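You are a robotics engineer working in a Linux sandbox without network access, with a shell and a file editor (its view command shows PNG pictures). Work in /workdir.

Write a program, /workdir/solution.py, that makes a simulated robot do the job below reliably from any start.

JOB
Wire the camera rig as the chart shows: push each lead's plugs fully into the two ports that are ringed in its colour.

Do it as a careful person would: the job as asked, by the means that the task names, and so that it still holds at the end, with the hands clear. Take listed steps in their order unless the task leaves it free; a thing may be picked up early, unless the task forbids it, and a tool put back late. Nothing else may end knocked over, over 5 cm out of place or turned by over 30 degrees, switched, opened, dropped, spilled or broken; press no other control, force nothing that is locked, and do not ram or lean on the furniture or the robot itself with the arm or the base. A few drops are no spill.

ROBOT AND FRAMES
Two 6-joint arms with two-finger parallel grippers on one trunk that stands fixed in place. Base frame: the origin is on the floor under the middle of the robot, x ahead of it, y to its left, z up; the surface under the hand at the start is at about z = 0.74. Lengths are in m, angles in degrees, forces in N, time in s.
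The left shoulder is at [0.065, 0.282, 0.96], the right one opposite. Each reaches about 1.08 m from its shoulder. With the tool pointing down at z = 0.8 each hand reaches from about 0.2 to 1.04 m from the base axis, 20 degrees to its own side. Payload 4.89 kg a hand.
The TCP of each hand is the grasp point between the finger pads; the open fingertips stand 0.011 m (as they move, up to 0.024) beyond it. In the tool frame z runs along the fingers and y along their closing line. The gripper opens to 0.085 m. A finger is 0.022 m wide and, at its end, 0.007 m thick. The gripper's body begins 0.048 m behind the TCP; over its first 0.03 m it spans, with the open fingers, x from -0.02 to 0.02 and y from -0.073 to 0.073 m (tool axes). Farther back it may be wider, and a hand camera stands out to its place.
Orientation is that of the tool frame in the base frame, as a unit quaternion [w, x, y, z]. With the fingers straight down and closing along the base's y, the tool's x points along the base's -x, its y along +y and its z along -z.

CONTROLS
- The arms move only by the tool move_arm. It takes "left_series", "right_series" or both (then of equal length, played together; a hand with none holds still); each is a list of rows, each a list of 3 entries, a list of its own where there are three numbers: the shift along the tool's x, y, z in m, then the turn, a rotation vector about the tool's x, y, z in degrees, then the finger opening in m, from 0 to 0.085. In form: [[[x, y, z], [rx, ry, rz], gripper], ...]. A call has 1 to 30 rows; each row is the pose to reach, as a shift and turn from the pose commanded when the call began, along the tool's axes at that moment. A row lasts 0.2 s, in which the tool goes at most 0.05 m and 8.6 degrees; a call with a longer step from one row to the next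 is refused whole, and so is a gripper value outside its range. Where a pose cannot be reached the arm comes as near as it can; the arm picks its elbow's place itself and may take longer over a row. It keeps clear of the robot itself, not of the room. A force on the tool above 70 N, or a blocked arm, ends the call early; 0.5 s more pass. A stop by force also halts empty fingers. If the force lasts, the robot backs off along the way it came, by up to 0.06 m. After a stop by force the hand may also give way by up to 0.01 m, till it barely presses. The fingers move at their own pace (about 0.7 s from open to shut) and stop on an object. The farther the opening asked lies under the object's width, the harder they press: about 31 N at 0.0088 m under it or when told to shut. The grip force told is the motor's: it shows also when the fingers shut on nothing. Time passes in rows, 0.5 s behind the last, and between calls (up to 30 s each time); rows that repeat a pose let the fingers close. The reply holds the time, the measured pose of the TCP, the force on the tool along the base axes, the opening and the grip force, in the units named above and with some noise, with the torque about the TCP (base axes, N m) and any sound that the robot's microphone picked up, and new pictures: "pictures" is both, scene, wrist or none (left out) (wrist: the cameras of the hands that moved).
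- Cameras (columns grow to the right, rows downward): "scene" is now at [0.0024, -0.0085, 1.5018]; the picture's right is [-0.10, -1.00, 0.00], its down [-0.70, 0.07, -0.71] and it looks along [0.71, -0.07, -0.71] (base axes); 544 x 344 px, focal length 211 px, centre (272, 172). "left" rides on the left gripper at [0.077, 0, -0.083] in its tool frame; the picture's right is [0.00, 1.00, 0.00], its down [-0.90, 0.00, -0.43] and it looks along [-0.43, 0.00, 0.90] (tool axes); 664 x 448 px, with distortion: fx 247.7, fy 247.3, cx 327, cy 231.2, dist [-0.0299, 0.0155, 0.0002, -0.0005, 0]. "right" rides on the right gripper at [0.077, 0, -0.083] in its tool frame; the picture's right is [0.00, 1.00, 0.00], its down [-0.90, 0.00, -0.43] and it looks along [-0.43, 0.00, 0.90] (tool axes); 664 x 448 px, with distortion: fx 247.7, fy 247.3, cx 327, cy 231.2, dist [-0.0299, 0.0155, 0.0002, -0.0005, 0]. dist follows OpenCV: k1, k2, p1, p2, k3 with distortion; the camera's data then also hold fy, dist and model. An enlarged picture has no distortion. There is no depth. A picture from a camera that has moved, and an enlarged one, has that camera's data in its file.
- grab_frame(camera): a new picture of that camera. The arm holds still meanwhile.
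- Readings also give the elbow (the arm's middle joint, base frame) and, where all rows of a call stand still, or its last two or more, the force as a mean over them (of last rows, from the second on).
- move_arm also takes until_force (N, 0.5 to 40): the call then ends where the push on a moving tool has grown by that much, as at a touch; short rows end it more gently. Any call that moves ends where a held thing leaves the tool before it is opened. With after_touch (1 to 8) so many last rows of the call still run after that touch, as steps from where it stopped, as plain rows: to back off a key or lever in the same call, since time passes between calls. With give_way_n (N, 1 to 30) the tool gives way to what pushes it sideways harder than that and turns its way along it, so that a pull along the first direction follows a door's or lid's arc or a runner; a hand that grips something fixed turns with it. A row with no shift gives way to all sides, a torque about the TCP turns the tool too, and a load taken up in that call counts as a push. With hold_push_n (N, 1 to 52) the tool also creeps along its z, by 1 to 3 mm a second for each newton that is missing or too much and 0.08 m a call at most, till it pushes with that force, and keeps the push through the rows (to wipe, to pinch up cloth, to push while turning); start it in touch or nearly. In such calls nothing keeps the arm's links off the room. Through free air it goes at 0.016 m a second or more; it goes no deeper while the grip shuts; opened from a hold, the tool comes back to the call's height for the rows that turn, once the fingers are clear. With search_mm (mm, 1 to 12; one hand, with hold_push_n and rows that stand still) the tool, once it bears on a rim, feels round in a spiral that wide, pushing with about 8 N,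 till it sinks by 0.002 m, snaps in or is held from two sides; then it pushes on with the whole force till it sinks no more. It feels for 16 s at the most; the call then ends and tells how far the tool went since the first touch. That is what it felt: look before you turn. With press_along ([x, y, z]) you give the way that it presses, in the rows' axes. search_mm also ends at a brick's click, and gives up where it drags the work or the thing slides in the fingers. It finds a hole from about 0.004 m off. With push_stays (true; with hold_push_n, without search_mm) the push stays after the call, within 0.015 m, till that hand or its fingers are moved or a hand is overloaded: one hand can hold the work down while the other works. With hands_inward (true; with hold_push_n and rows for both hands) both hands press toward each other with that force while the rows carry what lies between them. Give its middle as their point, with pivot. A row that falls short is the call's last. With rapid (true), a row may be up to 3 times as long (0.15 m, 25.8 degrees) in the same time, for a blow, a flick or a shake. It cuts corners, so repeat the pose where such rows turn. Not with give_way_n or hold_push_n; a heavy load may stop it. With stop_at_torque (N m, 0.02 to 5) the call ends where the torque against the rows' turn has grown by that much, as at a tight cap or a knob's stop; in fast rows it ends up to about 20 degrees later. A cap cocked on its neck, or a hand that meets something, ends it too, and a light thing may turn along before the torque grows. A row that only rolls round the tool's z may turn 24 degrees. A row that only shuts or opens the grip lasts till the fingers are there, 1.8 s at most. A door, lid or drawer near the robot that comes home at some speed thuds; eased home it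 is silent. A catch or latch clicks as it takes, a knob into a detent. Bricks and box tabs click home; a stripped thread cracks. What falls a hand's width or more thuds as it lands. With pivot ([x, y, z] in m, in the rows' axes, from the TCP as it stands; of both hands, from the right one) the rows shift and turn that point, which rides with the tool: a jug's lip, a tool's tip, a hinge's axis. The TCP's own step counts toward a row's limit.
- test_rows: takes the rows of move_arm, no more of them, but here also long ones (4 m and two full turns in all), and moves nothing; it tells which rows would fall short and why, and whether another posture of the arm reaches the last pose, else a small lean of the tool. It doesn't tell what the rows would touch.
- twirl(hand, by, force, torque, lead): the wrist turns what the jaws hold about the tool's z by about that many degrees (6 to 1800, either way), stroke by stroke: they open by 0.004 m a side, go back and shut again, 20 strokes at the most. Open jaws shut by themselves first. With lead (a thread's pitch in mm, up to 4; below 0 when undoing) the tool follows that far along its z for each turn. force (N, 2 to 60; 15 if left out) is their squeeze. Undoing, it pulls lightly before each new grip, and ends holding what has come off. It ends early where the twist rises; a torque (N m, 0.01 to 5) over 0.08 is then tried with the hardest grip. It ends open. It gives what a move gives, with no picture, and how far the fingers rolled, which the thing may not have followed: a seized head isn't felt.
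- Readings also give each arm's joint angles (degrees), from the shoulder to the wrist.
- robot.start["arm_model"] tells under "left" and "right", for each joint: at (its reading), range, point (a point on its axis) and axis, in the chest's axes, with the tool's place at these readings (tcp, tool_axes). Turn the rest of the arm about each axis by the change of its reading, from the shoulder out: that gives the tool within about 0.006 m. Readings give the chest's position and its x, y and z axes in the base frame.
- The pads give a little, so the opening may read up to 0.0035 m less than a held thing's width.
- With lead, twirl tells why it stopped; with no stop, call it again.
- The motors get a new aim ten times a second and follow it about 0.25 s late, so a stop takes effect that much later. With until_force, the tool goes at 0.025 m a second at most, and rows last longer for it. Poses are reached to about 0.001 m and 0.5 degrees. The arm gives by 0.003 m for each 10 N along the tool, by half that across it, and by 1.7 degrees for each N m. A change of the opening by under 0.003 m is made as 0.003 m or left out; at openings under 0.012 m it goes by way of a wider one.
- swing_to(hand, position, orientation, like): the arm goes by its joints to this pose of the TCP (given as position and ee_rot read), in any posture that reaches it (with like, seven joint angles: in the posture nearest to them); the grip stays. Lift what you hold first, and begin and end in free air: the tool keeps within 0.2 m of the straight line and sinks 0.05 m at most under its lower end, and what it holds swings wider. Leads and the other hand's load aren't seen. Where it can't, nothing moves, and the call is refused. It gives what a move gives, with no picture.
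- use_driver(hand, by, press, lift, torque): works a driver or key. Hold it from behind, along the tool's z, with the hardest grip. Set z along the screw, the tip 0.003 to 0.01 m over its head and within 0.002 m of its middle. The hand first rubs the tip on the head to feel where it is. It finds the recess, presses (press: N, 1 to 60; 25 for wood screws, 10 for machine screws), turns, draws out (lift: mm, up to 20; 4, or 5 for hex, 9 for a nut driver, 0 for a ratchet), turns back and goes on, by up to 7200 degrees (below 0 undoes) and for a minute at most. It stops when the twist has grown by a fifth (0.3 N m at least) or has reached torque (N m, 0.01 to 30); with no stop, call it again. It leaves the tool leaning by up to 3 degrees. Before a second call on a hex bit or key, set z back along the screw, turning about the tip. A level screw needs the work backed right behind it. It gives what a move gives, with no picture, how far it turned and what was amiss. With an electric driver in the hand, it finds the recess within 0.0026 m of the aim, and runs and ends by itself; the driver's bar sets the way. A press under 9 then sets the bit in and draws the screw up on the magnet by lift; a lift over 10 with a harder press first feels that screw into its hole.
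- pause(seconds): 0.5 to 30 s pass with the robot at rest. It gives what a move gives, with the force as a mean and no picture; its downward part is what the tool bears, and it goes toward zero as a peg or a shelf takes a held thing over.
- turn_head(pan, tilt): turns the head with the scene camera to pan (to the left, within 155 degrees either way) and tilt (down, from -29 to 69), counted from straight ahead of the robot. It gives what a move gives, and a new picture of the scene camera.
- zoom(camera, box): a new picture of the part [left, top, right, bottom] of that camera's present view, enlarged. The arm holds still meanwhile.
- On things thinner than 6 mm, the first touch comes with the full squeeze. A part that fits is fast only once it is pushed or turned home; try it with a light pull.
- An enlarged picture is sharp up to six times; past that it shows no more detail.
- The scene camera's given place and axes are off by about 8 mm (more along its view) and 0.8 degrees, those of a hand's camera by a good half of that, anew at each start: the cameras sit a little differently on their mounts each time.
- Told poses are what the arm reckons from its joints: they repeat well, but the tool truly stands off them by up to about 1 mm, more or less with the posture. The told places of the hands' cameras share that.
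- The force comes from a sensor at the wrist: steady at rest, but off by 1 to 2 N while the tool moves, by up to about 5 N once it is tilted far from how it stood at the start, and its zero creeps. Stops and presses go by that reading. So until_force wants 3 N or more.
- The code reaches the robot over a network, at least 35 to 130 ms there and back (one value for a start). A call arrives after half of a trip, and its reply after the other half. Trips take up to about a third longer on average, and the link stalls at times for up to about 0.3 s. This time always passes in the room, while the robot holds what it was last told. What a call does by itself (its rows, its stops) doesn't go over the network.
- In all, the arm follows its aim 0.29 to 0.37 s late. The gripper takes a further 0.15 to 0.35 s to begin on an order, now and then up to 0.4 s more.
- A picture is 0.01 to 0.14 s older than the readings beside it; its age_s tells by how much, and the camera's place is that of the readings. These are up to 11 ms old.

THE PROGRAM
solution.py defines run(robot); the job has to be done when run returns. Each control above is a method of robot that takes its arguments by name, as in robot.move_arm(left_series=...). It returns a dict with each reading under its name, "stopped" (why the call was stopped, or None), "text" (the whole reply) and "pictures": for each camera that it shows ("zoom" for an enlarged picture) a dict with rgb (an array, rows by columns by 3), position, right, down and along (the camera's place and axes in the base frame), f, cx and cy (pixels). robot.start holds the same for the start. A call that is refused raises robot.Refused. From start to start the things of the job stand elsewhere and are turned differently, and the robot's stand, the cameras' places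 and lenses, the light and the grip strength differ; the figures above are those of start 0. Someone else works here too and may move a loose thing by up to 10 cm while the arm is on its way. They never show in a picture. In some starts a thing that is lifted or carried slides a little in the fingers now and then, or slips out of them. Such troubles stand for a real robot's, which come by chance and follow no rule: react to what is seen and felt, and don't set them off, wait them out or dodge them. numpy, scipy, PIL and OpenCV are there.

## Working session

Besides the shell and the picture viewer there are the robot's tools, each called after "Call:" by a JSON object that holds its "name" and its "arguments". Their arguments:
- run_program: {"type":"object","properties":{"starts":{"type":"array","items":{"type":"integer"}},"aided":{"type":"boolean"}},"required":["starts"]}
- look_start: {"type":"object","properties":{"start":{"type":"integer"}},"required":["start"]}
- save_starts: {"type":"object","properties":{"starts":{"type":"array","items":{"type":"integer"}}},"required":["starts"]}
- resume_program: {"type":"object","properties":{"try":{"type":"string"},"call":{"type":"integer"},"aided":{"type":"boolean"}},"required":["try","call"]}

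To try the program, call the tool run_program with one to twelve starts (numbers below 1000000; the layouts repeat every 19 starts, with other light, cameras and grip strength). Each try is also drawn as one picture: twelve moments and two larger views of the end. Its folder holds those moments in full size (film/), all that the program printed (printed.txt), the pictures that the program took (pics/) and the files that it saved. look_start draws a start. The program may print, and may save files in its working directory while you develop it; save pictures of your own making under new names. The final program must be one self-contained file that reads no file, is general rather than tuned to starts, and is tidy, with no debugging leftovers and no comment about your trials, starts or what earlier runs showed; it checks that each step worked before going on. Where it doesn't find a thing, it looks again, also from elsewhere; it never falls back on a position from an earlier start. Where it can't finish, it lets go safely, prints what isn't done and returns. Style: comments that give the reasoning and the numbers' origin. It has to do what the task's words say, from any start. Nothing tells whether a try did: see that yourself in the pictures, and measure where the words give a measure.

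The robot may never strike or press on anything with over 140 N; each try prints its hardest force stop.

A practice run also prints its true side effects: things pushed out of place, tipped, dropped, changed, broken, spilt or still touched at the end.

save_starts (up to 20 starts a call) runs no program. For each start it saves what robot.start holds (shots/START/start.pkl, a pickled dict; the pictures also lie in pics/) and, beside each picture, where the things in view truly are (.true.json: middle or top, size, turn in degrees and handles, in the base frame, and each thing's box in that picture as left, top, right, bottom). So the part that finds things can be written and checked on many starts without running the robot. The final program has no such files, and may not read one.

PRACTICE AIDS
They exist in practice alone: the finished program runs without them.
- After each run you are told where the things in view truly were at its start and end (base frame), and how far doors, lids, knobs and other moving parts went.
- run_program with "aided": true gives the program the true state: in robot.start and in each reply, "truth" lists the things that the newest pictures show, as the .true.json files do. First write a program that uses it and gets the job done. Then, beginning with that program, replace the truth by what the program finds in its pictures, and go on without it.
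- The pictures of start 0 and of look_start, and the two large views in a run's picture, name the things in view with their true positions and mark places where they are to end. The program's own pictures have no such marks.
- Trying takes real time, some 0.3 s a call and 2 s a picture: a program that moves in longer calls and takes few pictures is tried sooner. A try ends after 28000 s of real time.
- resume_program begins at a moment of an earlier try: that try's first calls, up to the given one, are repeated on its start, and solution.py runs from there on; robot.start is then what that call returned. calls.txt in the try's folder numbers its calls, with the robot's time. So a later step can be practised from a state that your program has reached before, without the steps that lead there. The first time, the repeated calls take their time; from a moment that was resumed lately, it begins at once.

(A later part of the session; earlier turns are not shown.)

```bash
cd /workdir && cat src/b_vision.py
```

```text
# ---------------------------------------------------------------- pictures

def sample(image, uv):
    """Bilinear values of a picture at an array of pixels; zero outside it."""
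    flat = np.clip(uv.reshape(-1, 2), -9, 9999).astype(np.float32)
    padded = np.zeros((len(flat) // 1024 * 1024 + 1024, 2), np.float32)     # remap wants a 2D map
    padded[:len(flat)] = flat
    values = cv2.remap(image, padded.reshape(-1, 1024, 2), None, cv2.INTER_LINEAR)
    return values.reshape(-1, *image.shape[2:])[:len(flat)].reshape(uv.shape[:-1] + image.shape[2:])


def camera_pose(picture):
    axes = np.stack([picture["right"], picture["down"], picture["along"]], 1)
    return Pose(picture["position"], Rotation.from_matrix(axes).as_matrix())


def colour_gains(picture):
    """The gains that take out a camera's colour cast, from a picture of the table.

    Whatever the cast, the mat is the least red of the large things, and fills over an eighth.
    """
    pixels = cv2.blur(picture["rgb"].astype(np.float32), (5, 5)).reshape(-1, 3)
    pixels = pixels[pixels.min(1) > 40]
    tints = pixels / pixels[:, 1:2]
    rough = np.median(tints[tints[:, 0] < np.percentile(tints[:, 0], 12)], 0)
    mat = np.median(tints[np.linalg.norm(tints / rough - 1, axis=1) < 0.08], 0)
    return (MAT_COLOUR / mat).astype(np.float32)


class View:
    """A picture without distortion, and where it was taken from."""

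    def __init__(self, picture, camera, gains, mount_error):
        self.camera = camera
        self.rgb = picture["rgb"].astype(np.float32) / 255
        true = np.where(self.rgb > 0.99, 1, np.minimum(self.rgb * gains, 1))    # burnt out stays so
        self.hsv = cv2.cvtColor(cv2.GaussianBlur(true, (0, 0), 0.6), cv2.COLOR_RGB2HSV)
        self.told = camera_pose(picture)
        self.pose = self.told @ mount_error
        self.f = picture["f"]
        self.centre = np.array([picture["cx"], picture["cy"]]) - 0.5    # to pixel indices
        self.size = np.array(self.rgb.shape[1::-1])
        self.masks = {}

    def project(self, points, pose=None):
        seen = (pose or self.pose).local(points)
        return seen[..., :2] / np.maximum(seen[..., 2:], 1e-3) * self.f + self.centre

    def rays(self, uv):
        flat = (np.asarray(uv) - self.centre) / self.f
        return unit(np.concatenate([flat, np.ones_like(flat[..., :1])], -1) @ self.pose.R.T)

    def at_height(self, uv, z):
        rays = self.rays(uv)
        return self.pose.p + rays * (z - self.pose.p[2]) / np.minimum(rays[..., 2:], -1e-3)

    def pixels_per_m(self, point):
        return self.f / self.pose.local(point)[2]

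    def shows(self, uv, margin=0):
        return np.all((uv > margin) & (uv < self.size - 1 - margin), -1)

    def mask(self, colour, pale=False):
        """Where the picture has the colour; with `pale`, down to a saturation of 0.2."""
        if (colour, pale) not in self.masks:
            low, high, saturation = COLOURS.get(colour, MAT)
            hue, sat, value = np.moveaxis(self.hsv, -1, 0)
            # Black parts have a random hue, so some absolute colourfulness is asked for too; less of
            # the mat, which is dull in a shadow.
            vivid = (sat > (0.2 if pale else saturation)) & (sat * value > (0.06 if colour in COLOURS else 0.025))
            fits = vivid & ((hue - low) % 360 <= high - low)
            self.masks[colour, pale] = fits.astype(np.float32)
        return self.masks[colour, pale]

    def without(self, image, solids):
        """The image with zeros where it shows the solids, each given by its corners."""
        image = image.copy()
        for points in solids:
            if self.pose.local(points)[:, 2].min() > 0.02:
                hull = cv2.convexHull(np.round(self.project(points)).astype(np.int32))
                cv2.fillConvexPoly(image, hull, 0)
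        return image

    def from_above(self, image, middle, reach, cell):
        """The image laid on the level plane through `middle`, and the place of each cell."""
        steps = np.arange(-reach, reach, cell)
        grid = middle + np.stack(np.meshgrid(steps, steps, [0.0], indexing="ij"), -1)[:, :, 0]
        return sample(image, self.project(grid)), grid

    def edges(self, mask, uv, normals, reach):
        """Where the mask's colour ends along each outward normal, within `reach` pixels of uv."""
        steps = np.arange(-np.ceil(reach) - 3, np.ceil(reach) + 3.1, 0.5)
        inside = sample(mask, uv[:, None] + steps[:, None] * normals[:, None])
        sums = np.cumsum(inside, 1)
        drop = (2 * sums[:, 6:-6] - sums[:, :-12] - sums[:, 12:]) / 6      # 3 px before - after
        best = np.argmax(drop - 0.2 * np.abs(steps[6:-6]) / reach, 1)
        rough = uv + (steps[6:-6][best] + 0.25)[:, None] * normals
        # The mask's border depends on its thresholds. The true edge lies where the blur has mixed
        # the colours of both sides equally; the sum of the inner colour's shares finds that place.
        across = np.arange(-3.5, 3.6, 0.5)
        profile = sample(self.rgb, rough[:, None] + across[:, None] * normals[:, None])
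        inner, outer = profile[:, :2].mean(1), profile[:, -2:].mean(1)
        contrast = np.maximum(np.sum((inner - outer) ** 2, 1), 1e-6)
        share = np.einsum("nkc,nc->nk", profile - outer[:, None], inner - outer) / contrast[:, None]
        offset = np.clip(share, 0, 1).sum(1) * 0.5 - 3.75
        found = (drop[np.arange(len(uv)), best] > 0.7) & self.shows(rough, 4)
        return rough + offset[:, None] * normals, found


# ---------------------------------------------------------------- the rig

def ring_blobs(view, z):
    """Colour and middle of each blob that would be a round ring if it lay at height z."""
    blobs = []
    for colour in COLOURS:
        mask = cv2.morphologyEx(view.mask(colour).astype(np.uint8), cv2.MORPH_CLOSE, np.ones((3, 3)))
        for contour in cv2.findContours(mask, cv2.RETR_EXTERNAL, cv2.CHAIN_APPROX_NONE)[0]:
            if len(contour) < 16:
                continue
            flat = view.at_height(contour[:, 0], z)[:, :2].astype(np.float32)
            middle, sides, _ = cv2.minAreaRect(flat)
            filled = cv2.contourArea(flat) > 0.6 * sides[0] * sides[1]      # a disc fills 0.79
            if filled and 1.35 * RING_RADIUS < min(sides) and max(sides) < 2.8 * RING_RADIUS:
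                blobs.append((colour, np.array([*middle, z])))
    return blobs


def ring_rows(blobs):
    """The hub's and the devices' rings among the blobs, by (colour, row), or None.

    Of each colour the hub's ring is the nearest to the robot and the device's the next: the
    chart's dots lie behind both. Both rows have to come out straight.
    """
    if not blobs:
        return None
    middle = np.median([point for _, point in blobs], 0)
    rings = {}
    for colour in COLOURS:
        points = [p for c, p in blobs if c == colour and np.linalg.norm(p - middle) < 0.25]
        if len(points) < 2:
            return None
        rings[colour, "hub"], rings[colour, "device"] = sorted(points, key=lambda p: p[0])[:2]
    for row in ("hub", "device"):
        points = np.array([rings[colour, row][:2] for colour in COLOURS])
        if np.linalg.svd(points - points.mean(0))[1][1] > 0.03:
            return None
    return rings


def ring_middle(view, colour, guess, reach):
    """The pixel at the middle of the ring within `reach` of `guess`; None if it does not show."""
    radii = np.hypot(*np.mgrid[-19:20, -19:20]) * 0.001
    inside = (radii > 0.008) & (radii < RING_RADIUS - 0.0005)      # the port itself is dark
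    outside = (radii > RING_RADIUS + 0.001) & (radii < 0.019)
    flat, grid = view.from_above(view.mask(colour), guess, reach + 0.019, 0.001)
    scores = cv2.filter2D(flat, -1, inside / inside.sum() - outside / outside.sum())[19:-19, 19:-19]
    if scores.max() < 0.3:
        return None
    middle = grid[19:-19, 19:-19][np.unravel_index(scores.argmax(), scores.shape)]
    pixel, scale = view.project(middle), view.pixels_per_m(middle)
    rim = view.project(middle + circle(RING_RADIUS, 40)) - pixel
    along = unit(np.roll(rim, -1, 0) - np.roll(rim, 1, 0))
    normals = along[:, ::-1] * [1, -1]
    normals *= np.sign(np.sum(normals * rim))
    seen, found = view.edges(view.mask(colour), pixel + rim, normals, max(2, 0.0025 * scale))
    # Shift and size are fitted to the rim; what plugs and cords hide of it is weighed out. The
    # size has to be free, since blur and colour cast swell or shrink a ring by about 1 %.
    terms = np.c_[normals, np.sum(normals * rim, 1)][found]
    offsets = np.sum(normals * (seen - pixel - rim), 1)[found]
    noise, step = max(0.25, 0.00012 * scale), np.zeros(3)
    for slack in (8, 4, 2, 1, 1, 1):
        weights = 1 / (1 + ((offsets - terms @ step) / (noise * slack)) ** 2)
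        step = np.linalg.solve((terms.T * weights) @ terms + np.diag([1e-6, 1e-6, (noise / 0.01) ** 2]),
                               (terms.T * weights) @ offsets)
    return pixel + step[:2] if np.sum(np.abs(offsets - terms @ step) < 2 * noise) >= 22 else None


class Rig:
    """Where the rig stands, where its ports are on it, and in which of them a plug may stand."""

    # Told tool poses are off by a few tenths of a mm with the posture, so each view is allowed a
    # nudge of its own. The cameras' mounting errors are those that the task names.
    NUDGE = np.r_[[0.0004] * 3, np.radians([0.05] * 3)]
    MOUNT = np.r_[[0.005] * 3, np.radians([0.6] * 3)]
    SIGHT = 0.0001      # how well a ring's middle is seen

    def __init__(self, rings):
        self.plugged = set()
        self.set_rings(rings)

    def set_rings(self, rings):
        hub = np.array([rings[colour, "hub"] for colour in COLOURS])
        along = np.linalg.svd(hub[:, :2] - hub[:, :2].mean(0))[2][0]
        self.pose = Pose(hub.mean(0), turn(UP, heading(along * np.sign(along[1])) - 90))
        self.ports = {key: self.pose.local(point) for key, point in rings.items()}

    def port(self, key):
        return self.pose.place(self.ports[key])

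    def home(self, key, yaw=0):
        """The pose of a plug that is home in the port, turned by `yaw` about its axis."""
        return Pose(self.port(key), self.pose.R @ turn(UP, yaw) @ TOOL_DOWN)

    def rings(self):
        return self.pose.place(list(self.ports.values()))

    def table(self):
        return self.pose.p[2] - HUB_HEIGHT

    def sightings(self, view, reach):
        """The numbers of the rings that a view shows, their pixels, and a pixel's weight."""
        rings = self.rings()
        pixels = [ring_middle(view, key[0], ring, reach) if view.shows(view.project(ring)) else None
                  for key, ring in zip(self.ports, rings)]
        numbers = np.array([n for n, pixel in enumerate(pixels) if pixel is not None], int)
        weights = view.pose.local(rings[numbers])[:, 2:] / (view.f * self.SIGHT)
        return numbers, np.reshape([pixels[n] for n in numbers], (-1, 2)), weights

    @staticmethod
    def adjust(views, sightings, unpack, count):
        """Fit `count` unknowns of spread 1, which `unpack` turns into rings and camera poses."""
        def misfit(x, shares):
            rings, poses = unpack(x)
            errors = np.concatenate([
                (view.project(rings[numbers], pose) - pixels) * weights
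                for view, pose, (numbers, pixels, weights) in zip(views, poses, sightings)])
            return np.r_[x, (errors * shares).ravel()]

        x, shares = np.zeros(count), 0.1
        for slack in (10, 3, 3):            # false sightings lose their weight from round to round
            x = least_squares(misfit, x, args=(shares,), method="lm").x
            errors = np.linalg.norm(misfit(x, 1)[count:].reshape(-1, 2), axis=1)
            shares = 1 / np.sqrt(1 + (errors[:, None] / slack) ** 2)
        return x, errors < 4

    def calibrate(self, views):
        """Fit the rings and each camera's mounting error to views from several sides."""
        cameras = sorted({view.camera for view in views})
        for reach in (0.04, 0.005):
            sightings = [self.sightings(view, reach) for view in views]
            start = self.rings()
            first_nudge = start.size + 6 * len(cameras)

            def mounts(x):
                return dict(zip(cameras, x[start.size:first_nudge].reshape(-1, 6) * self.MOUNT))

            def unpack(x):
                mount, nudges = mounts(x), x[first_nudge:].reshape(-1, 6) * self.NUDGE
                return start + x[:start.size].reshape(-1, 3) * 0.03, [
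                    view.told @ Pose.of(mount[view.camera] + nudge) for view, nudge in zip(views, nudges)]

            x, good = self.adjust(views, sightings, unpack, first_nudge + 6 * len(views))
            rings, poses = unpack(x)
            self.set_rings(dict(zip(self.ports, rings)))
            for view, pose in zip(views, poses):
                view.pose = pose
        counts = np.bincount(np.concatenate([s[0] for s in sightings])[good], minlength=len(self.ports))
        note("calibrate", counts, [len(s[0]) for s in sightings], good.mean(), "nudges", np.abs(x[first_nudge:]).max().round(1), {c: np.r_[m[:3] * 1000, np.degrees(m[3:])].round(2) for c, m in mounts(x).items()})  #DEV
        if counts.min() < 3 or good.mean() < 0.85 or np.abs(x[first_nudge:]).max() > 4.5:
            raise Setback("the views of the rings do not agree")
        return {camera: Pose.of(mount) for camera, mount in mounts(x).items()}

    def register(self, views):
        """Fit the rig's place, and a nudge for each view, to the rings. True if they fit."""
        sightings = [self.sightings(view, 0.015) for view in views]
        local = np.array(list(self.ports.values()))
        if len({number for numbers, _, _ in sightings for number in numbers}) < 2:
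            return False

        def stand(x):
            return self.pose @ Pose.of([x[0] * 0.01, x[1] * 0.01, 0, 0, 0, x[2] * 0.05])

        def unpack(x):
            nudges = x[3:].reshape(-1, 6) * self.NUDGE
            return stand(x).place(local), [v.pose @ Pose.of(nudge) for v, nudge in zip(views, nudges)]

        x, good = self.adjust(views, sightings, unpack, 3 + 6 * len(views))
        note("register", [len(s[0]) for s in sightings], int(good.sum()), "rig mm/deg", (x[:3] * [10, 10, 2.86]).round(2), "nudges", x[3:].round(1))  #DEV
        if good.sum() < 2 or good.mean() < 0.6 or np.abs(x[3:]).max() > 5:
            return False
        for view, pose in zip(views, unpack(x)[1]):
            view.pose = pose
        self.pose = stand(x)
        return True

    def find_again(self, view):
        """Find a rig that was moved: try the poses that put two of its rings on two blobs."""
        blobs = ring_blobs(view, self.pose.p[2] + 0.005)
        pairs = [(self.ports[key], point) for colour, point in blobs
                 for key in self.ports if key[0] == colour]
        best, most = None, 2
        for (own_a, seen_a), (own_b, seen_b) in itertools.combinations(pairs, 2):
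< truncated lines 295-298 >
...ose.p[2]], axes)
                misses = np.array([np.linalg.norm((pose.place(a) - b)[:2]) for a, b in pairs])
                votes = np.sum(np.maximum(0, 1 - (misses / 0.015) ** 2))
                if votes > most and pose.gap_to(self.pose)[1] < 45:
                    best, most = pose, votes
        if best is None:
            return False
        before, self.pose = self.pose, best
        if self.register([view]):
            return True
        self.pose = before
        return False


# ---------------------------------------------------------------- the plugs

class Plug:
    """The shape of a colour's plugs.

    In a plug's frame the origin is the middle of the face that meets the port, z runs along
    the tip and y across the wider side.
    """

    def __init__(self, colour):
        self.colour = colour
        self.width, self.thickness, tip_width, self.tip = PLUGS[colour]
        self.flat = self.width > self.thickness
        if self.flat:                       # a box whose edges are rounded by 1.5 mm
            size = np.array([self.thickness, self.width, BODY])
            ball = unit(np.array([d for d in itertools.product((-1, 0, 1), repeat=3) if any(d)]))
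            body = (around(-UP * BODY / 2, size / 2 - 0.0015)[:, None] + ball * 0.0015).reshape(-1, 3)
            tip = around(UP * self.tip / 2, np.array([0.0045, tip_width, self.tip]) / 2)
        else:
            body = np.r_[circle(self.width / 2, 32), circle(self.width / 2, 32) - BODY * UP]
            tip = np.r_[circle(tip_width / 2, 12), circle(tip_width / 2, 12) + self.tip * UP]
        boot = np.r_[circle(0.004, 16) - BODY * UP, circle(0.00275, 16) - (BODY + BOOT) * UP]
        self.parts = [body, boot, tip]
        # A flat pattern (along, across) for the rough search: what is coloured, and what is not.
        side = self.width / 2 + (0.0035 if self.flat else 0.0025)
        self.coloured = np.array(
            [(s, t) for s in np.linspace(-0.002, 0.002 - BODY, 6) for t in (-0.004, 0, 0.004)]
            + [(-BODY - s, 0) for s in (0.002, 0.004, 0.006, 0.008, 0.010, 0.012)])
        self.plain = np.array(
            [(s, t) for s in np.linspace(-0.002, 0.002 - BODY, 6) for t in (-side, side)]
            + [(s, t) for s in (0.004, 0.007) for t in (-0.004, 0, 0.004)]
            + [(-BODY - s, t) for s in (0.005, 0.008) for t in (-0.006, 0.006)])

    @staticmethod
    def frame(face, axis, across):
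        across = unit(across - axis * (across @ axis))
        return Pose(face, np.c_[np.cross(across, axis), across, axis])

    def mask(self, view):
        """Where a view has this colour. A flat face may mirror a lamp, and is then pale all over."""
        return view.mask(self.colour, pale=self.flat)

    def likeness(self, views, faces, axes, hand=None):
        """For each guess, how well the pattern fits the colour: 1 at best, 0 for no likeness."""
        total = 0
        for view in views:
            sides = unit(np.cross(axes, faces - view.pose.p))
            shares = []
            for pattern in (self.coloured, self.plain):
                points = (faces[:, None] + pattern[:, :1] * axes[:, None]
                          + pattern[:, 1:] * sides[:, None])
                values = sample(self.mask(view), view.project(points))
                free = ~hand.hides(view, points) if hand else np.ones(values.shape)
                shares.append((values * free).sum(1) / np.maximum(free.sum(1), len(pattern) / 2))
            total = total + shares[0] - shares[1]
        return total / len(views)

    def search(self, views, middles, axes, hand=None, fixed=np.zeros(3)):
        """The best of the guesses at the body's middle and axis, improved by random steps that
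        have no part along `fixed`. Gives the face's middle and the axis."""
        dice = np.random.default_rng(0)
        for spread in (1.0, 0.7, 0.45, 0.3, 0.15, 0):
            scores = self.likeness(views, middles + axes * BODY / 2, axes, hand)
            kept = np.repeat(np.argsort(-scores)[:30], 30)
            steps = dice.normal(size=(2, len(kept), 3)) * spread
            steps -= (steps @ fixed)[..., None] * fixed
            steps[:, ::30] = 0
            middles, axes = middles[kept] + steps[0] * 0.002, unit(axes[kept] + steps[1] * 0.15)
        return middles[0] + axes[0] * BODY / 2, axes[0]

    def outline(self, view, pose, hand, floor):
        """Points of the body's and the boot's silhouette that should show, and their normals."""
        corners = [view.project(pose.place(part)).astype(np.float32) for part in self.parts]
        hulls = [cv2.convexHull(uv, returnPoints=False)[:, 0] for uv in corners]
        scale = view.pixels_per_m(pose.p)
        points, normals = [], []
        for number in (0, 1):
            ring = np.r_[hulls[number], hulls[number][:1]]
            uv, solid = corners[number][ring], self.parts[number][ring]
            run = np.r_[0, np.cumsum(np.linalg.norm(np.diff(uv, axis=0), axis=1))]
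            stops = np.arange(0, run[-1], 0.001 * scale)
            on_part = np.stack([np.interp(stops, run, column) for column in solid.T], 1)
            pixels = view.project(pose.place(on_part))
            ahead, behind = unit(np.roll(pixels, -1, 0) - pixels), unit(pixels - np.roll(pixels, 1, 0))
            outward = unit(ahead + behind)[:, ::-1] * [1, -1]
            outward *= np.sign(np.sum(outward * (pixels - pixels.mean(0))))
            # Corners are blurred, the cord leaves the boot's end, and the parts cover each other.
            keep = (np.sum(ahead * behind, 1) > 0.8) & (on_part[:, 2] > 0.001 - BODY - BOOT)
            for other in [1 - number] + [2] * int(pose.local(view.pose.p)[2] > 0):
                hull = corners[other][hulls[other]]
                keep &= [cv2.pointPolygonTest(hull, tuple(p), True) < -0.0006 * scale for p in pixels]
            keep &= view.shows(pixels, 4) & (pose.place(on_part)[:, 2] > floor)
            if hand and view.camera == hand.side:       # its sides are lost among the pads
                keep &= (on_part[:, 2] > -0.002) & (np.abs(outward[:, 0]) < 0.5)
            elif hand:
                keep &= ~hand.hides(view, pose.place(on_part))
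            points.append(on_part[keep])
            normals.append(outward[keep])
        return np.concatenate(points), np.concatenate(normals)

    def fit(self, views, pose, freedom, hand=None, slack=0.0, floor=0.0):
        """Fit the pose to the edges in the views; also gives the share of each outline that fits.

        The rows of `freedom` are the steps that the pose may take, each of a likely size. The
        first view may be off against the others by about `slack`. Edges under the height `floor`
        are left out.
        """
        slacks = np.r_[slack * views[0].pixels_per_m(pose.p), np.zeros(len(views) - 1)]
        shift = np.zeros(2)
        for reach in (0.003, 0.0018, 0.001, 0.0007):
            marks, counts = [], []
            for view, off in zip(views, slacks):
                points, normals = self.outline(view, pose, hand, floor)
                scale = view.pixels_per_m(pose.p)
                seen, found = view.edges(self.mask(view), view.project(pose.place(points)) + off * shift,
                                         normals, max(2, reach * scale))
                marks.append((points[found], seen[found], normals[found] / (scale * 0.0002)))
                counts.append(len(points))
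            if sum(len(points) for points, _, _ in marks) < 6:
                return pose, np.zeros(len(views))

            def errors(x):
                moved = pose @ Pose.of(x[2:] @ freedom)
                return np.concatenate([
                    np.sum((view.project(moved.place(points)) + off * x[:2] - seen) * normals, 1)
                    for view, off, (points, seen, normals) in zip(views, slacks, marks)])

            def misfit(x):                  # Cauchy's loss, so that false edges count for little
                size = max(1, reach / 0.0008)
                scaled = errors(x) / size
                return np.r_[x[:2] * 2, x[2:], size * np.sign(scaled) * np.sqrt(np.log1p(scaled ** 2))]

            x = least_squares(misfit, np.r_[shift, np.zeros(len(freedom))], max_nfev=15).x
            good = np.abs(errors(x)) < 2
            pose, shift = pose @ Pose.of(x[2:] @ freedom), x[:2]
        good = np.split(good, np.cumsum([len(points) for points, _, _ in marks])[:-1])
        self.last = marks, good, counts  #DEV
        return pose, np.array([g.sum() for g in good]) / np.maximum(counts, 25)

    def fit_held(self, views, hand, held):
        """The pose of the plug between the pads, where it was last known to be `held`.

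        The first view is the holding hand's own. The plug may have slid and swivelled, but only
        in the pads' plane, and that shows in the other views, which are from the side.
        """
        closing = hand.tool.R[:, 1]
        tool = hand.tool.shifted(hand.middle(views[0]) * closing)
        dice, count = np.random.default_rng(0), 4000
        spread = dice.choice([0.15, 0.4, 1], (count, 1)) * [1, 0, 1]
        middles = held.place(-UP * BODY / 2) * [1, 0, 1] + dice.normal(size=(count, 3)) * spread * 0.008
        axes = unit(held.R[:, 2] + dice.normal(size=(count, 3)) * spread * 0.6)
        found = self.search(views, tool.place(middles), axes @ tool.R.T, hand, closing)
        fits = []                           # a cord in front can mislead the search, hence two starts
        for face, axis in (found, (tool.place(held.p * [1, 0, 1]), tool.R @ held.R[:, 2])):
            pose = self.frame(face, axis, closing if abs(held.R[1, 1]) > 0.7 else np.cross(closing, axis))
            across = closing @ pose.R
            freedom = np.array([[*np.cross(across, UP) * 0.004, 0, 0, 0], [*UP * 0.004, 0, 0, 0],
                                [0, 0, 0, *across * 0.15]])
            fits.append(self.fit(views, pose, freedom, hand))
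        pose, shares = max(fits, key=lambda fit: fit[1].sum())
        return pose, shares[1:].sum()

    def fit_lying(self, views, middle, table):
        """The pose of a loose plug that the first view shows in the direction of `middle`."""
        dice, count = np.random.default_rng(0), 12000
        # Most lie level on the table or a tray; some lie higher, or lean on something.
        raised = dice.random(count) < 0.5
        heights = table + np.where(raised, dice.uniform(0.006, 0.06, count), 0.009)
        ray = middle - views[0].pose.p
        middles = views[0].pose.p + np.outer((heights - views[0].pose.p[2]) / ray[2], ray)
        middles[:, :2] += dice.normal(size=(count, 2)) * 0.003
        yaws = dice.uniform(0, 2 * np.pi, count)
        axes = unit(np.c_[np.cos(yaws), np.sin(yaws), raised * dice.normal(size=count) * 0.6])
        face, axis = self.search(views, middles, axes)
        level = self.frame(face, axis, np.cross(UP, axis))
        rolls = (0, 90, 45, 135) if self.flat else (0,)
        freedom = np.diag([0.004] * 3 + [0.15, 0.15, 0.3])[:6 if self.flat else 5]
        slack = 0.0007 * (len(views) > 1)           # two postures of the arm agree to about that
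        fits = [self.fit(views, level @ Pose(R=turn(UP, roll)), freedom, slack=slack) for roll in rolls]
        pose, shares = max(fits, key=lambda fit: fit[1].sum())
        return pose, shares.min()

    def fit_standing(self, views, home):
        """How far a plug stands out of its port, and how many outlines' worth of edges say so."""
        views = [view for view in views if view.shows(view.project(home.p + UP * BODY), 20)]
        if not views:
            return 0, 0
        freedom = np.diag([0.0001, 0.0001, 0.002, 0.003, 0.003, 0.01])
        # The body's lower end is left out: the ring's edge, of the same colour, would be taken for it.
        fits = [self.fit(views, home.shifted(UP * out), freedom, floor=home.p[2] + out + 0.003)
                for out in np.arange(0, self.tip, 0.003)]
        pose, shares = max(fits, key=lambda fit: fit[1].sum())
        # Blur swells a plug: one that is home is seen 0.4 mm out, a flat one 0.9 mm.
        return pose.p[2] - home.p[2] - (0.0009 if self.flat else 0.0004), shares.sum()

    def blobs(self, view, middle, reach, hidden):
        """Middles of the blobs near `middle` that are as thick as a body, the likeliest first.

        What lies behind the `hidden` solids is left out.
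        """
        flat, grid = view.from_above(view.without(self.mask(view), hidden), middle, reach, 0.001)
        disc = cv2.getStructuringElement(cv2.MORPH_ELLIPSE, (8, 8))      # a cord is 4 mm thick
        thick = cv2.morphologyEx((flat > 0.5).astype(np.uint8), cv2.MORPH_OPEN, disc)
        count, labels = cv2.connectedComponents(thick)
        body_area, blobs = self.width * BODY * 1e6, []
        for label in range(1, count):
            cells = grid[labels == label]
            if 0.25 * body_area < len(cells) < 3.5 * body_area:
                blobs.append((abs(np.log(len(cells) / body_area)), cells.mean(0)))
        return [point for _, point in sorted(blobs, key=lambda blob: blob[0])]


class Fingers:
    """Two fingers as they stand: where their own camera sees them, and what they hide."""

    def __init__(self, side, tool, gap):
        self.side, self.tool, self.gap = side, tool, gap

    def middle(self, view):
        """How far along the closing line their own camera sees their plane of symmetry.

        The plug's own edges do not serve for this, because the pads mirror its colour.
        """
        step, half = 0.00005, round((self.gap / 2 + 0.009) / 0.00005)
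        across = np.arange(-half - 40, half + 41) * step
        points = [[(PAD_X, y, z) for y in across] for z in np.arange(0.004, 0.021, 0.0005)]
        strip = cv2.GaussianBlur(sample(view.rgb, view.project(self.tool.place(points))), (0, 0), 3)
        edges = np.sqrt(np.linalg.norm(np.gradient(strip, axis=1), axis=2)).mean(0)
        windows = [edges[n:n + 2 * half + 1] for n in range(81)]
        self.scores = [np.corrcoef(window, window[::-1])[0, 1] for window in windows]  #DEV
        return (np.argmax([np.corrcoef(window, window[::-1])[0, 1] for window in windows]) - 40) * step

    def hides(self, view, points):
        if view.camera == self.side:        # a hand's own camera looks along the gap
            return np.zeros(points.shape[:-1], bool)
        eye, points = self.tool.local(view.pose.p), self.tool.local(points)
        hidden = np.zeros(points.shape[:-1], bool)
        # Through both faces of the nearer finger: its corners are rounded by 3 mm, and 1.2 mm
        # more are left for the blur.
        core = np.array([PAD_X, PAD_Z]) - 0.003
        for depth in (0.0, 0.007):
            y = np.sign(eye[1]) * (self.gap / 2 + depth)
            met = points + (eye - points) * ((y - points[..., 1:2]) / (eye[1] - points[..., 1:2]))
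            hidden |= box_distance(met[..., ::2], [-core[0], -1], core) < 0.0042
        return hidden
```

```bash
cd /workdir && sed -n 1,270p src/d_job.py
```

```text
# ---------------------------------------------------------------- taking a plug

class Clutter:
    """How high things stand round a plug that lies at `pose`, as far as one picture tells."""

    def __init__(self, view, plug, pose, table, reach):
        def laid(mask, z):
            return view.from_above(mask, np.r_[pose.p[:2], z], reach, 0.001)[0] > 0.5

        def disc(size):
            return cv2.getStructuringElement(cv2.MORPH_ELLIPSE, (size, size))

        def wider_than(cells, size):
            return cv2.morphologyEx(cells.astype(np.uint8), cv2.MORPH_OPEN, disc(size))

        # Other leads are taken to lie as high as this plug: a cord reaches 2 mm over its axis and
        # a plug 8. The plug itself, swollen by 1.5 mm for the blur, is no obstacle.
        level = pose.place(-UP * BODY / 2)[2]
        coloured = np.max([view.mask(colour) for colour in COLOURS], 0)
        own = [(pose.place(part)[:, None] + around(0, 0.0015)).reshape(-1, 3) for part in plug.parts]
        leads, bodies = np.zeros((2, *laid(coloured, level).shape), np.uint8)
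        for colour, (_, _, tip_width, tip) in PLUGS.items():
            lead = laid(view.without(view.mask(colour), own), level)
            leads |= wider_than(lead, 2)
            bodies |= wider_than(lead, 8)
            # The metal tips have no colour, so each body is drawn out by a tip's length both ways.
            for outline in cv2.findContours(wider_than(lead, 8), cv2.RETR_EXTERNAL, cv2.CHAIN_APPROX_NONE)[0]:
                middle, sides, angle = cv2.minAreaRect(outline)
                drawn = [side + 2000 * tip if side == max(sides) else 1000 * tip_width for side in sides]
                cv2.fillConvexPoly(leads, cv2.boxPoints((middle, drawn, angle)).round().astype(np.int32), 1)
        # A tray's rim is as beige as its floor, but it is the 4 mm that border on the mat.
        rim = table + RIM_HEIGHT
        mat = wider_than(laid(view.mask("mat"), rim), 3)
        tray = wider_than(~laid(coloured, rim) & (mat == 0), 3)
        for _ in range(16):                 # the mat goes on under a plug that lies along a rim
            mat = cv2.dilate(mat, disc(3)) & (tray == 0)
        rims = tray & cv2.dilate(mat, disc(9))
        dark = wider_than(laid((view.hsv[..., 2] > 0.15).astype(np.float32), rim) == 0, 5)
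        self.tops = np.max([leads * (level + 0.002), bodies * (level + 0.008), (rims | dark) * rim], 0)
        self.corner = pose.p[:2] - reach

    def depth(self, points):
        """How deep the points would stick in those things, as a root mean square."""
        cells = np.clip(np.round((points[:, :2] - self.corner) / 0.001), 0, len(self.tops) - 1)
        return np.sqrt(np.mean(np.maximum(0, self.tops[tuple(cells.astype(int).T)] - points[:, 2]) ** 2))


class Grasp:
    """A way to take a loose plug, with the tool tilted from above it toward its cord."""

    FREE = 0.0003       # the depth in clutter that a graze of the fingers' very edge comes to

    def __init__(self, plug, pose, tilt, back, flipped=False):
        """`back` is how far behind the face the middle of the pads' contact lies. The camera is
        on the side of the tip; a flipped grasp has the tool turned half round."""
        axis = pose.R[:, 2]
        ahead = -axis if flipped else axis
        across = unit(np.cross(ahead, UP))
        over = np.cross(across, ahead)
        sin, cos, tan = (f(np.radians(tilt)) for f in (np.sin, np.cos, np.tan))
        axes = np.c_[cos * ahead + sin * over, across, sin * ahead - cos * over]
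        body = pose.place(plug.parts[0]) - pose.p
        self.width = np.ptp(body @ across)
        # The pads' lowest corner goes to 1.5 mm over what the plug lies on.
        depth = min(np.max(body @ over), 0.007) - 0.0015
        side, tan = (1 if tilt >= 0 else -1), max(abs(tan), 1e-6)
        contact = -depth * tan, min(depth / tan, 2 * PAD_X / cos - depth * tan)
        self.bite = pose.p - back * axis
        corner = self.bite - side * np.mean(contact) * ahead - depth * over
        self.tool = Pose(corner - axes @ [-side * PAD_X, 0, PAD_Z], axes)
        self.opening = self.width + 0.007
        self.held = self.tool.inverse() @ pose
        self.tilt, self.back = tilt, back

    def fingertips(self):
        """Points on the undersides of the fingers, all along their way from open to shut."""
        edge = [(x, PAD_Z) for x in np.linspace(-PAD_X, PAD_X, 9)]
        edge += [(x, PAD_Z - up) for x in (-PAD_X, PAD_X) for up in (0.003, 0.006, 0.009, 0.012)]
        sides = np.arange(self.width / 2 + 0.001, self.opening / 2 + 0.008, 0.0015)
        return self.tool.place([(x, y, z) for x, z in edge for y in (*sides, *-sides)])


def spare(held):
    """How far the pads stay off the port's face when a plug that is held like that is home."""
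    return -held.local([[PAD_X, 0, PAD_Z], [-PAD_X, 0, PAD_Z]])[:, 2].max()


# ---------------------------------------------------------------- the job

class Job:
    HOVER = 0.018       # of the tip over the port while it is aimed: its ring still shows whole

    def __init__(self, robot):
        self.hands = left, right = Hand(robot, "left"), Hand(robot, "right")
        left.other, right.other = right, left
        self.plugs = {colour: Plug(colour) for colour in COLOURS}
        self.rig = self.room = None
        self.done = set()                   # the ports whose plugs were felt or seen to be home
        self.lay_by = None                  # where the plug in hand can be put down again
        self.lay_bys = {colour: [] for colour in COLOURS}       # where plugs were moved to so far
        self.failed = []                    # the grasps that did not work, and are not tried again

    def set_rig(self, rig):
        self.rig, self.room = rig, Room(rig)
        for hand in self.hands:
            hand.room = self.room

    # ------------------------------------------------------------ survey

    def find_rings(self):
        """The rings' rough places. The hands look in turn, from the free air up and behind them."""
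        z = TABLE_GUESS + HUB_HEIGHT + 0.005
        for (x, y), hand in itertools.product(((0.5, 0.2), (0.45, 0.3), (0.52, 0.12)), self.hands):
            hand.follow([Pose([x, hand.sign * y, 1.12], tool_axes(0, 28))], FULLY_OPEN)
            blobs = ring_blobs(hand.look(), z)
            if blobs:                       # blur washes out some rings unless they are enlarged
                middle = np.median([point for _, point in blobs], 0)
                rings = ring_rows(ring_blobs(hand.look(around(middle, np.array([0.14, 0.24, 0]))), z))
                note("first look", hand.side, len(blobs), bool(rings), hand.gains)  #DEV
                if rings:
                    return rings
        raise Setback("the rig's rings are not to be seen")

    def survey(self):
        """Find the rig, measure its ports and both hand cameras' mounts, and find the walls."""
        self.set_rig(Rig(self.find_rings()))
        middle, views = self.rig.rings().mean(0), []
        # Turns about two axes show where a camera sits on its hand; near and far views show the
        # scale. These four (inward yaw, lean, distance, sideways) settle it to about 0.5 mm.
        for hand in self.hands:
            for yaw, lean, distance, aside in ((-30, 12, 0.2, 0.1), (0, 55, 0.21, -0.03),
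                                               (70, 35, 0.23, 0), (0, 25, 0.42, 0)):
                target = middle + [0, hand.sign * aside, 0]
                poses = (hand.viewpoint(target, -hand.sign * yaw, lean + more, distance)
                         for more in (0, 10, 20))
                pose = next((p for p in poses if hand.room_for(p, FULLY_OPEN) > 0.04), None)
                if pose:
                    hand.go(pose, FULLY_OPEN)
                    views.append(hand.look(np.concatenate([around(r, 0.035) for r in self.rig.rings()])))
            hand.park()
        mounts = self.rig.calibrate(views)
        self.set_rig(self.rig)
        note("rig", self.rig.pose.p.round(4), heading(self.rig.pose.R[:, 0]).round(2))  #DEV
        for hand in self.hands:
            hand.mount_error = mounts[hand.side]
            self.room.see_side(self.overview(hand), hand.side)
        return self.rig

    def overview(self, hand, x=-0.03, y=0.31):
        """A picture of the table about this place of the rig's frame, y to the hand's side."""
        target = self.room.frame.place([x, hand.sign * y, -HUB_HEIGHT])
        poses = (hand.viewpoint(target, 0, lean, 0.27) for lean in (-5, 5, 15, 25))
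        pose = next((pose for pose in poses if hand.room_for(pose, FULLY_OPEN) > 0.02), None)
        if pose is None:
            raise Setback("the hand cannot get over the table to look")
        hand.other.park()                   # before or after, as the arms let each other by
        hand.go(pose, FULLY_OPEN)
        hand.other.park()
        return hand.look()

    def find_rig(self, hand):
        """See if the rig still stands where it stood, from far enough to take in 10 cm round it."""
        middle = self.rig.rings().mean(0)
        for pose in (hand.home(), *(hand.viewpoint(middle, -hand.sign * yaw, lean, 0.36)
                                    for yaw, lean in ((0, 25), (40, 35)))):
            hand.go(pose, FULLY_OPEN)
            view = hand.look(around(middle, np.array([0.17, 0.24, 0])))
            if self.rig.register([view]) or self.rig.find_again(view):
                return
        raise Setback("the rig's rings are not to be seen")

    # ------------------------------------------------------------ finding a loose plug

    def loose_blobs(self, view, plug):
        """Where the view shows blobs like this colour's plugs, other than rings and chart."""
        hidden = []
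        for key in ((plug.colour, "hub"), (plug.colour, "device")):
            ring = self.rig.port(key) + circle(RING_RADIUS + 0.002, 12)
            standing = self.rig.port(key) + around(UP * 0.02, np.array([0.01, 0.01, 0.02]))
            hidden += [ring, standing] if key in self.rig.plugged else [ring]
        blobs = plug.blobs(view, view.at_height(view.centre, self.rig.table() + 0.01), 0.33, hidden)
        return [blob for blob in blobs if self.room.frame.local(blob)[0] < CHART_FOOT + 0.02]

    def loose_plug(self, plug):
        """A hand that sees a loose plug of the colour, its wide and close pictures, and the pose.

        The search begins on the side of the lead's device, and then goes over the whole table.
        """
        first = self.hands[int(self.rig.ports[plug.colour, "device"][1] < 0)]
        for hand, x, y in ((first, -0.03, 0.31), (first, -0.03, 0.06), (first.other, -0.03, 0.25),
                           (first, 0.08, 0.12), (first.other, 0.08, 0.08), (first, 0.1, 0.36),
                           (first, -0.15, 0.2)):
            wide = self.overview(hand, x, y)
            # Of a lead's two plugs the inner one goes first: the outer one is then dragged less
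            # near to the tray's inner rim. One that could not be taken makes way for the other.
            blobs = sorted(self.loose_blobs(wide, plug)[:3], key=lambda blob: hand.sign * blob[1])
            for blob in sorted(blobs, key=lambda blob: sum(
                    np.linalg.norm((grasp.bite - blob)[:2]) < 0.025 for grasp in self.failed)):
                view = hand.look(around(blob, np.array([0.045, 0.045, 0.003])))
                pose, share = plug.fit_lying([view], blob, self.rig.table())
                note("lying", plug.colour, hand.side, describe(self, pose), "share %.2f" % share)  #DEV
                if share > 0.5:
                    return hand, wide, view, pose
        raise Setback("no loose plug of the colour is to be seen")

    # ------------------------------------------------------------ choosing a grasp

    def seat(self, hand, plug, key, held):
        """The tool pose in which the plug, held like that, is home in the port; or None."""
        if spare(held) < 0.0003:
            return None
        yaws = (0, 180) if plug.flat else range(-180, 180, 5)
        tools = [self.rig.home(key, yaw) @ held.inverse() for yaw in yaws]
        # The hand comes from the front if it can, else from its own side.
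        front = self.rig.pose.R @ turn(UP, -hand.sign)[:, 1]
        return next((tool for tool in sorted(tools, key=lambda tool: -tool.R[:, 1] @ front)[:25]
                     if all(hand.room_for(tool.shifted(UP * up), plug.width) > 0.003
                            for up in (0.008, plug.tip + self.HOVER))), None)

    def possible(self, hand, grasp):
        """Whether the hand has room to come down into the grasp, and none like it has failed."""
        if any(np.linalg.norm(grasp.bite - failed.bite) < 0.005
               and grasp.tool.R[:, 2] @ failed.tool.R[:, 2] > 0.9 for failed in self.failed):
            return False
        return all(hand.room_for(grasp.tool.shifted(UP * up), grasp.opening) > 0.003 for up in (0.005, 0.016, 0.03))

    def ready_grasp(self, hand, plug, key, pose, clutter, choosy=True):
        """The best grasp that leaves the plug ready for its port; or None.

        With a tilt under 40 degrees the camera all but touches the rig at the port. Such grasps,
        and those that graze something, are a last resort.
        """
        depth, least_tilt = (Grasp.FREE, 40) if choosy else (np.inf, 30)
        grasps = [Grasp(plug, pose, tilt, back) for tilt in range(least_tilt, 61, 5)
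                  for back in np.arange(0.013, 0.0235, 0.001)]
        rated = [(clutter.depth(g.fingertips()), g) for g in grasps if spare(g.held) > 0.003]
        rated.sort(key=lambda r: r[0] / 0.0001 + abs(r[1].tilt - 50) / 10 + abs(spare(r[1].held) - 0.005) / 0.003)
        unfit = set()                       # tilts with which the hand cannot get to the port
        for met, grasp in rated:
            if met <= depth and grasp.tilt not in unfit and self.possible(hand, grasp):
                # The cord may swivel the plug in the fingers by some 6 degrees, either way.
                if all(self.seat(hand, plug, key, Grasp(plug, pose, grasp.tilt + swivel, 0.024).held)
                       for swivel in (-6, 6)):
                    note("ready grasp tilt", grasp.tilt, "back %.1f spare %.1f depth %.2f" % (grasp.back * 1000, spare(grasp.held) * 1000, met * 1000))  #DEV
                    return grasp
                unfit.add(grasp.tilt)
        return None

    def any_grasp(self, hand, plug, pose, clutter, depth=Grasp.FREE):
        """The best free grasp that merely lifts the plug; or None."""
        grasps = [Grasp(plug, pose, tilt, back, flipped) for tilt in (0, 20, -20, 40, -40)
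                  for back in np.arange(0.004, 0.025, 0.002) for flipped in (False, True)]
        rated = [(clutter.depth(grasp.fingertips()), grasp) for grasp in grasps]
        rated.sort(key=lambda r: r[0] / 0.0001 + abs(r[1].tilt) / 40 + abs(r[1].back - BODY / 2) / 0.006
                   + r[1].tool.R[0, 0])
        grasp = next((grasp for met, grasp in rated if met <= depth and self.possible(hand, grasp)), None)
        note("any grasp", grasp and (grasp.tilt, round(grasp.back * 1000), round(clutter.depth(grasp.fingertips()) * 1000, 2)), "least depth %.2f" % (min(r[0] for r in rated) * 1000))  #DEV
        return grasp

    # ------------------------------------------------------------ picking up and putting down

    def pick(self, plug, key):
        """Get a plug of the colour into a hand, held ready for the port; gives that hand."""
        for turns_left in (3, 2, 1, 0):
            hand, wide, view, pose = self.loose_plug(plug)
            clutter = Clutter(view, plug, pose, self.rig.table(), 0.05)
            grasp = (self.ready_grasp(hand, plug, key, pose, clutter, turns_left > 0)
                     or self.any_grasp(hand, plug, pose, clutter, np.inf)
```

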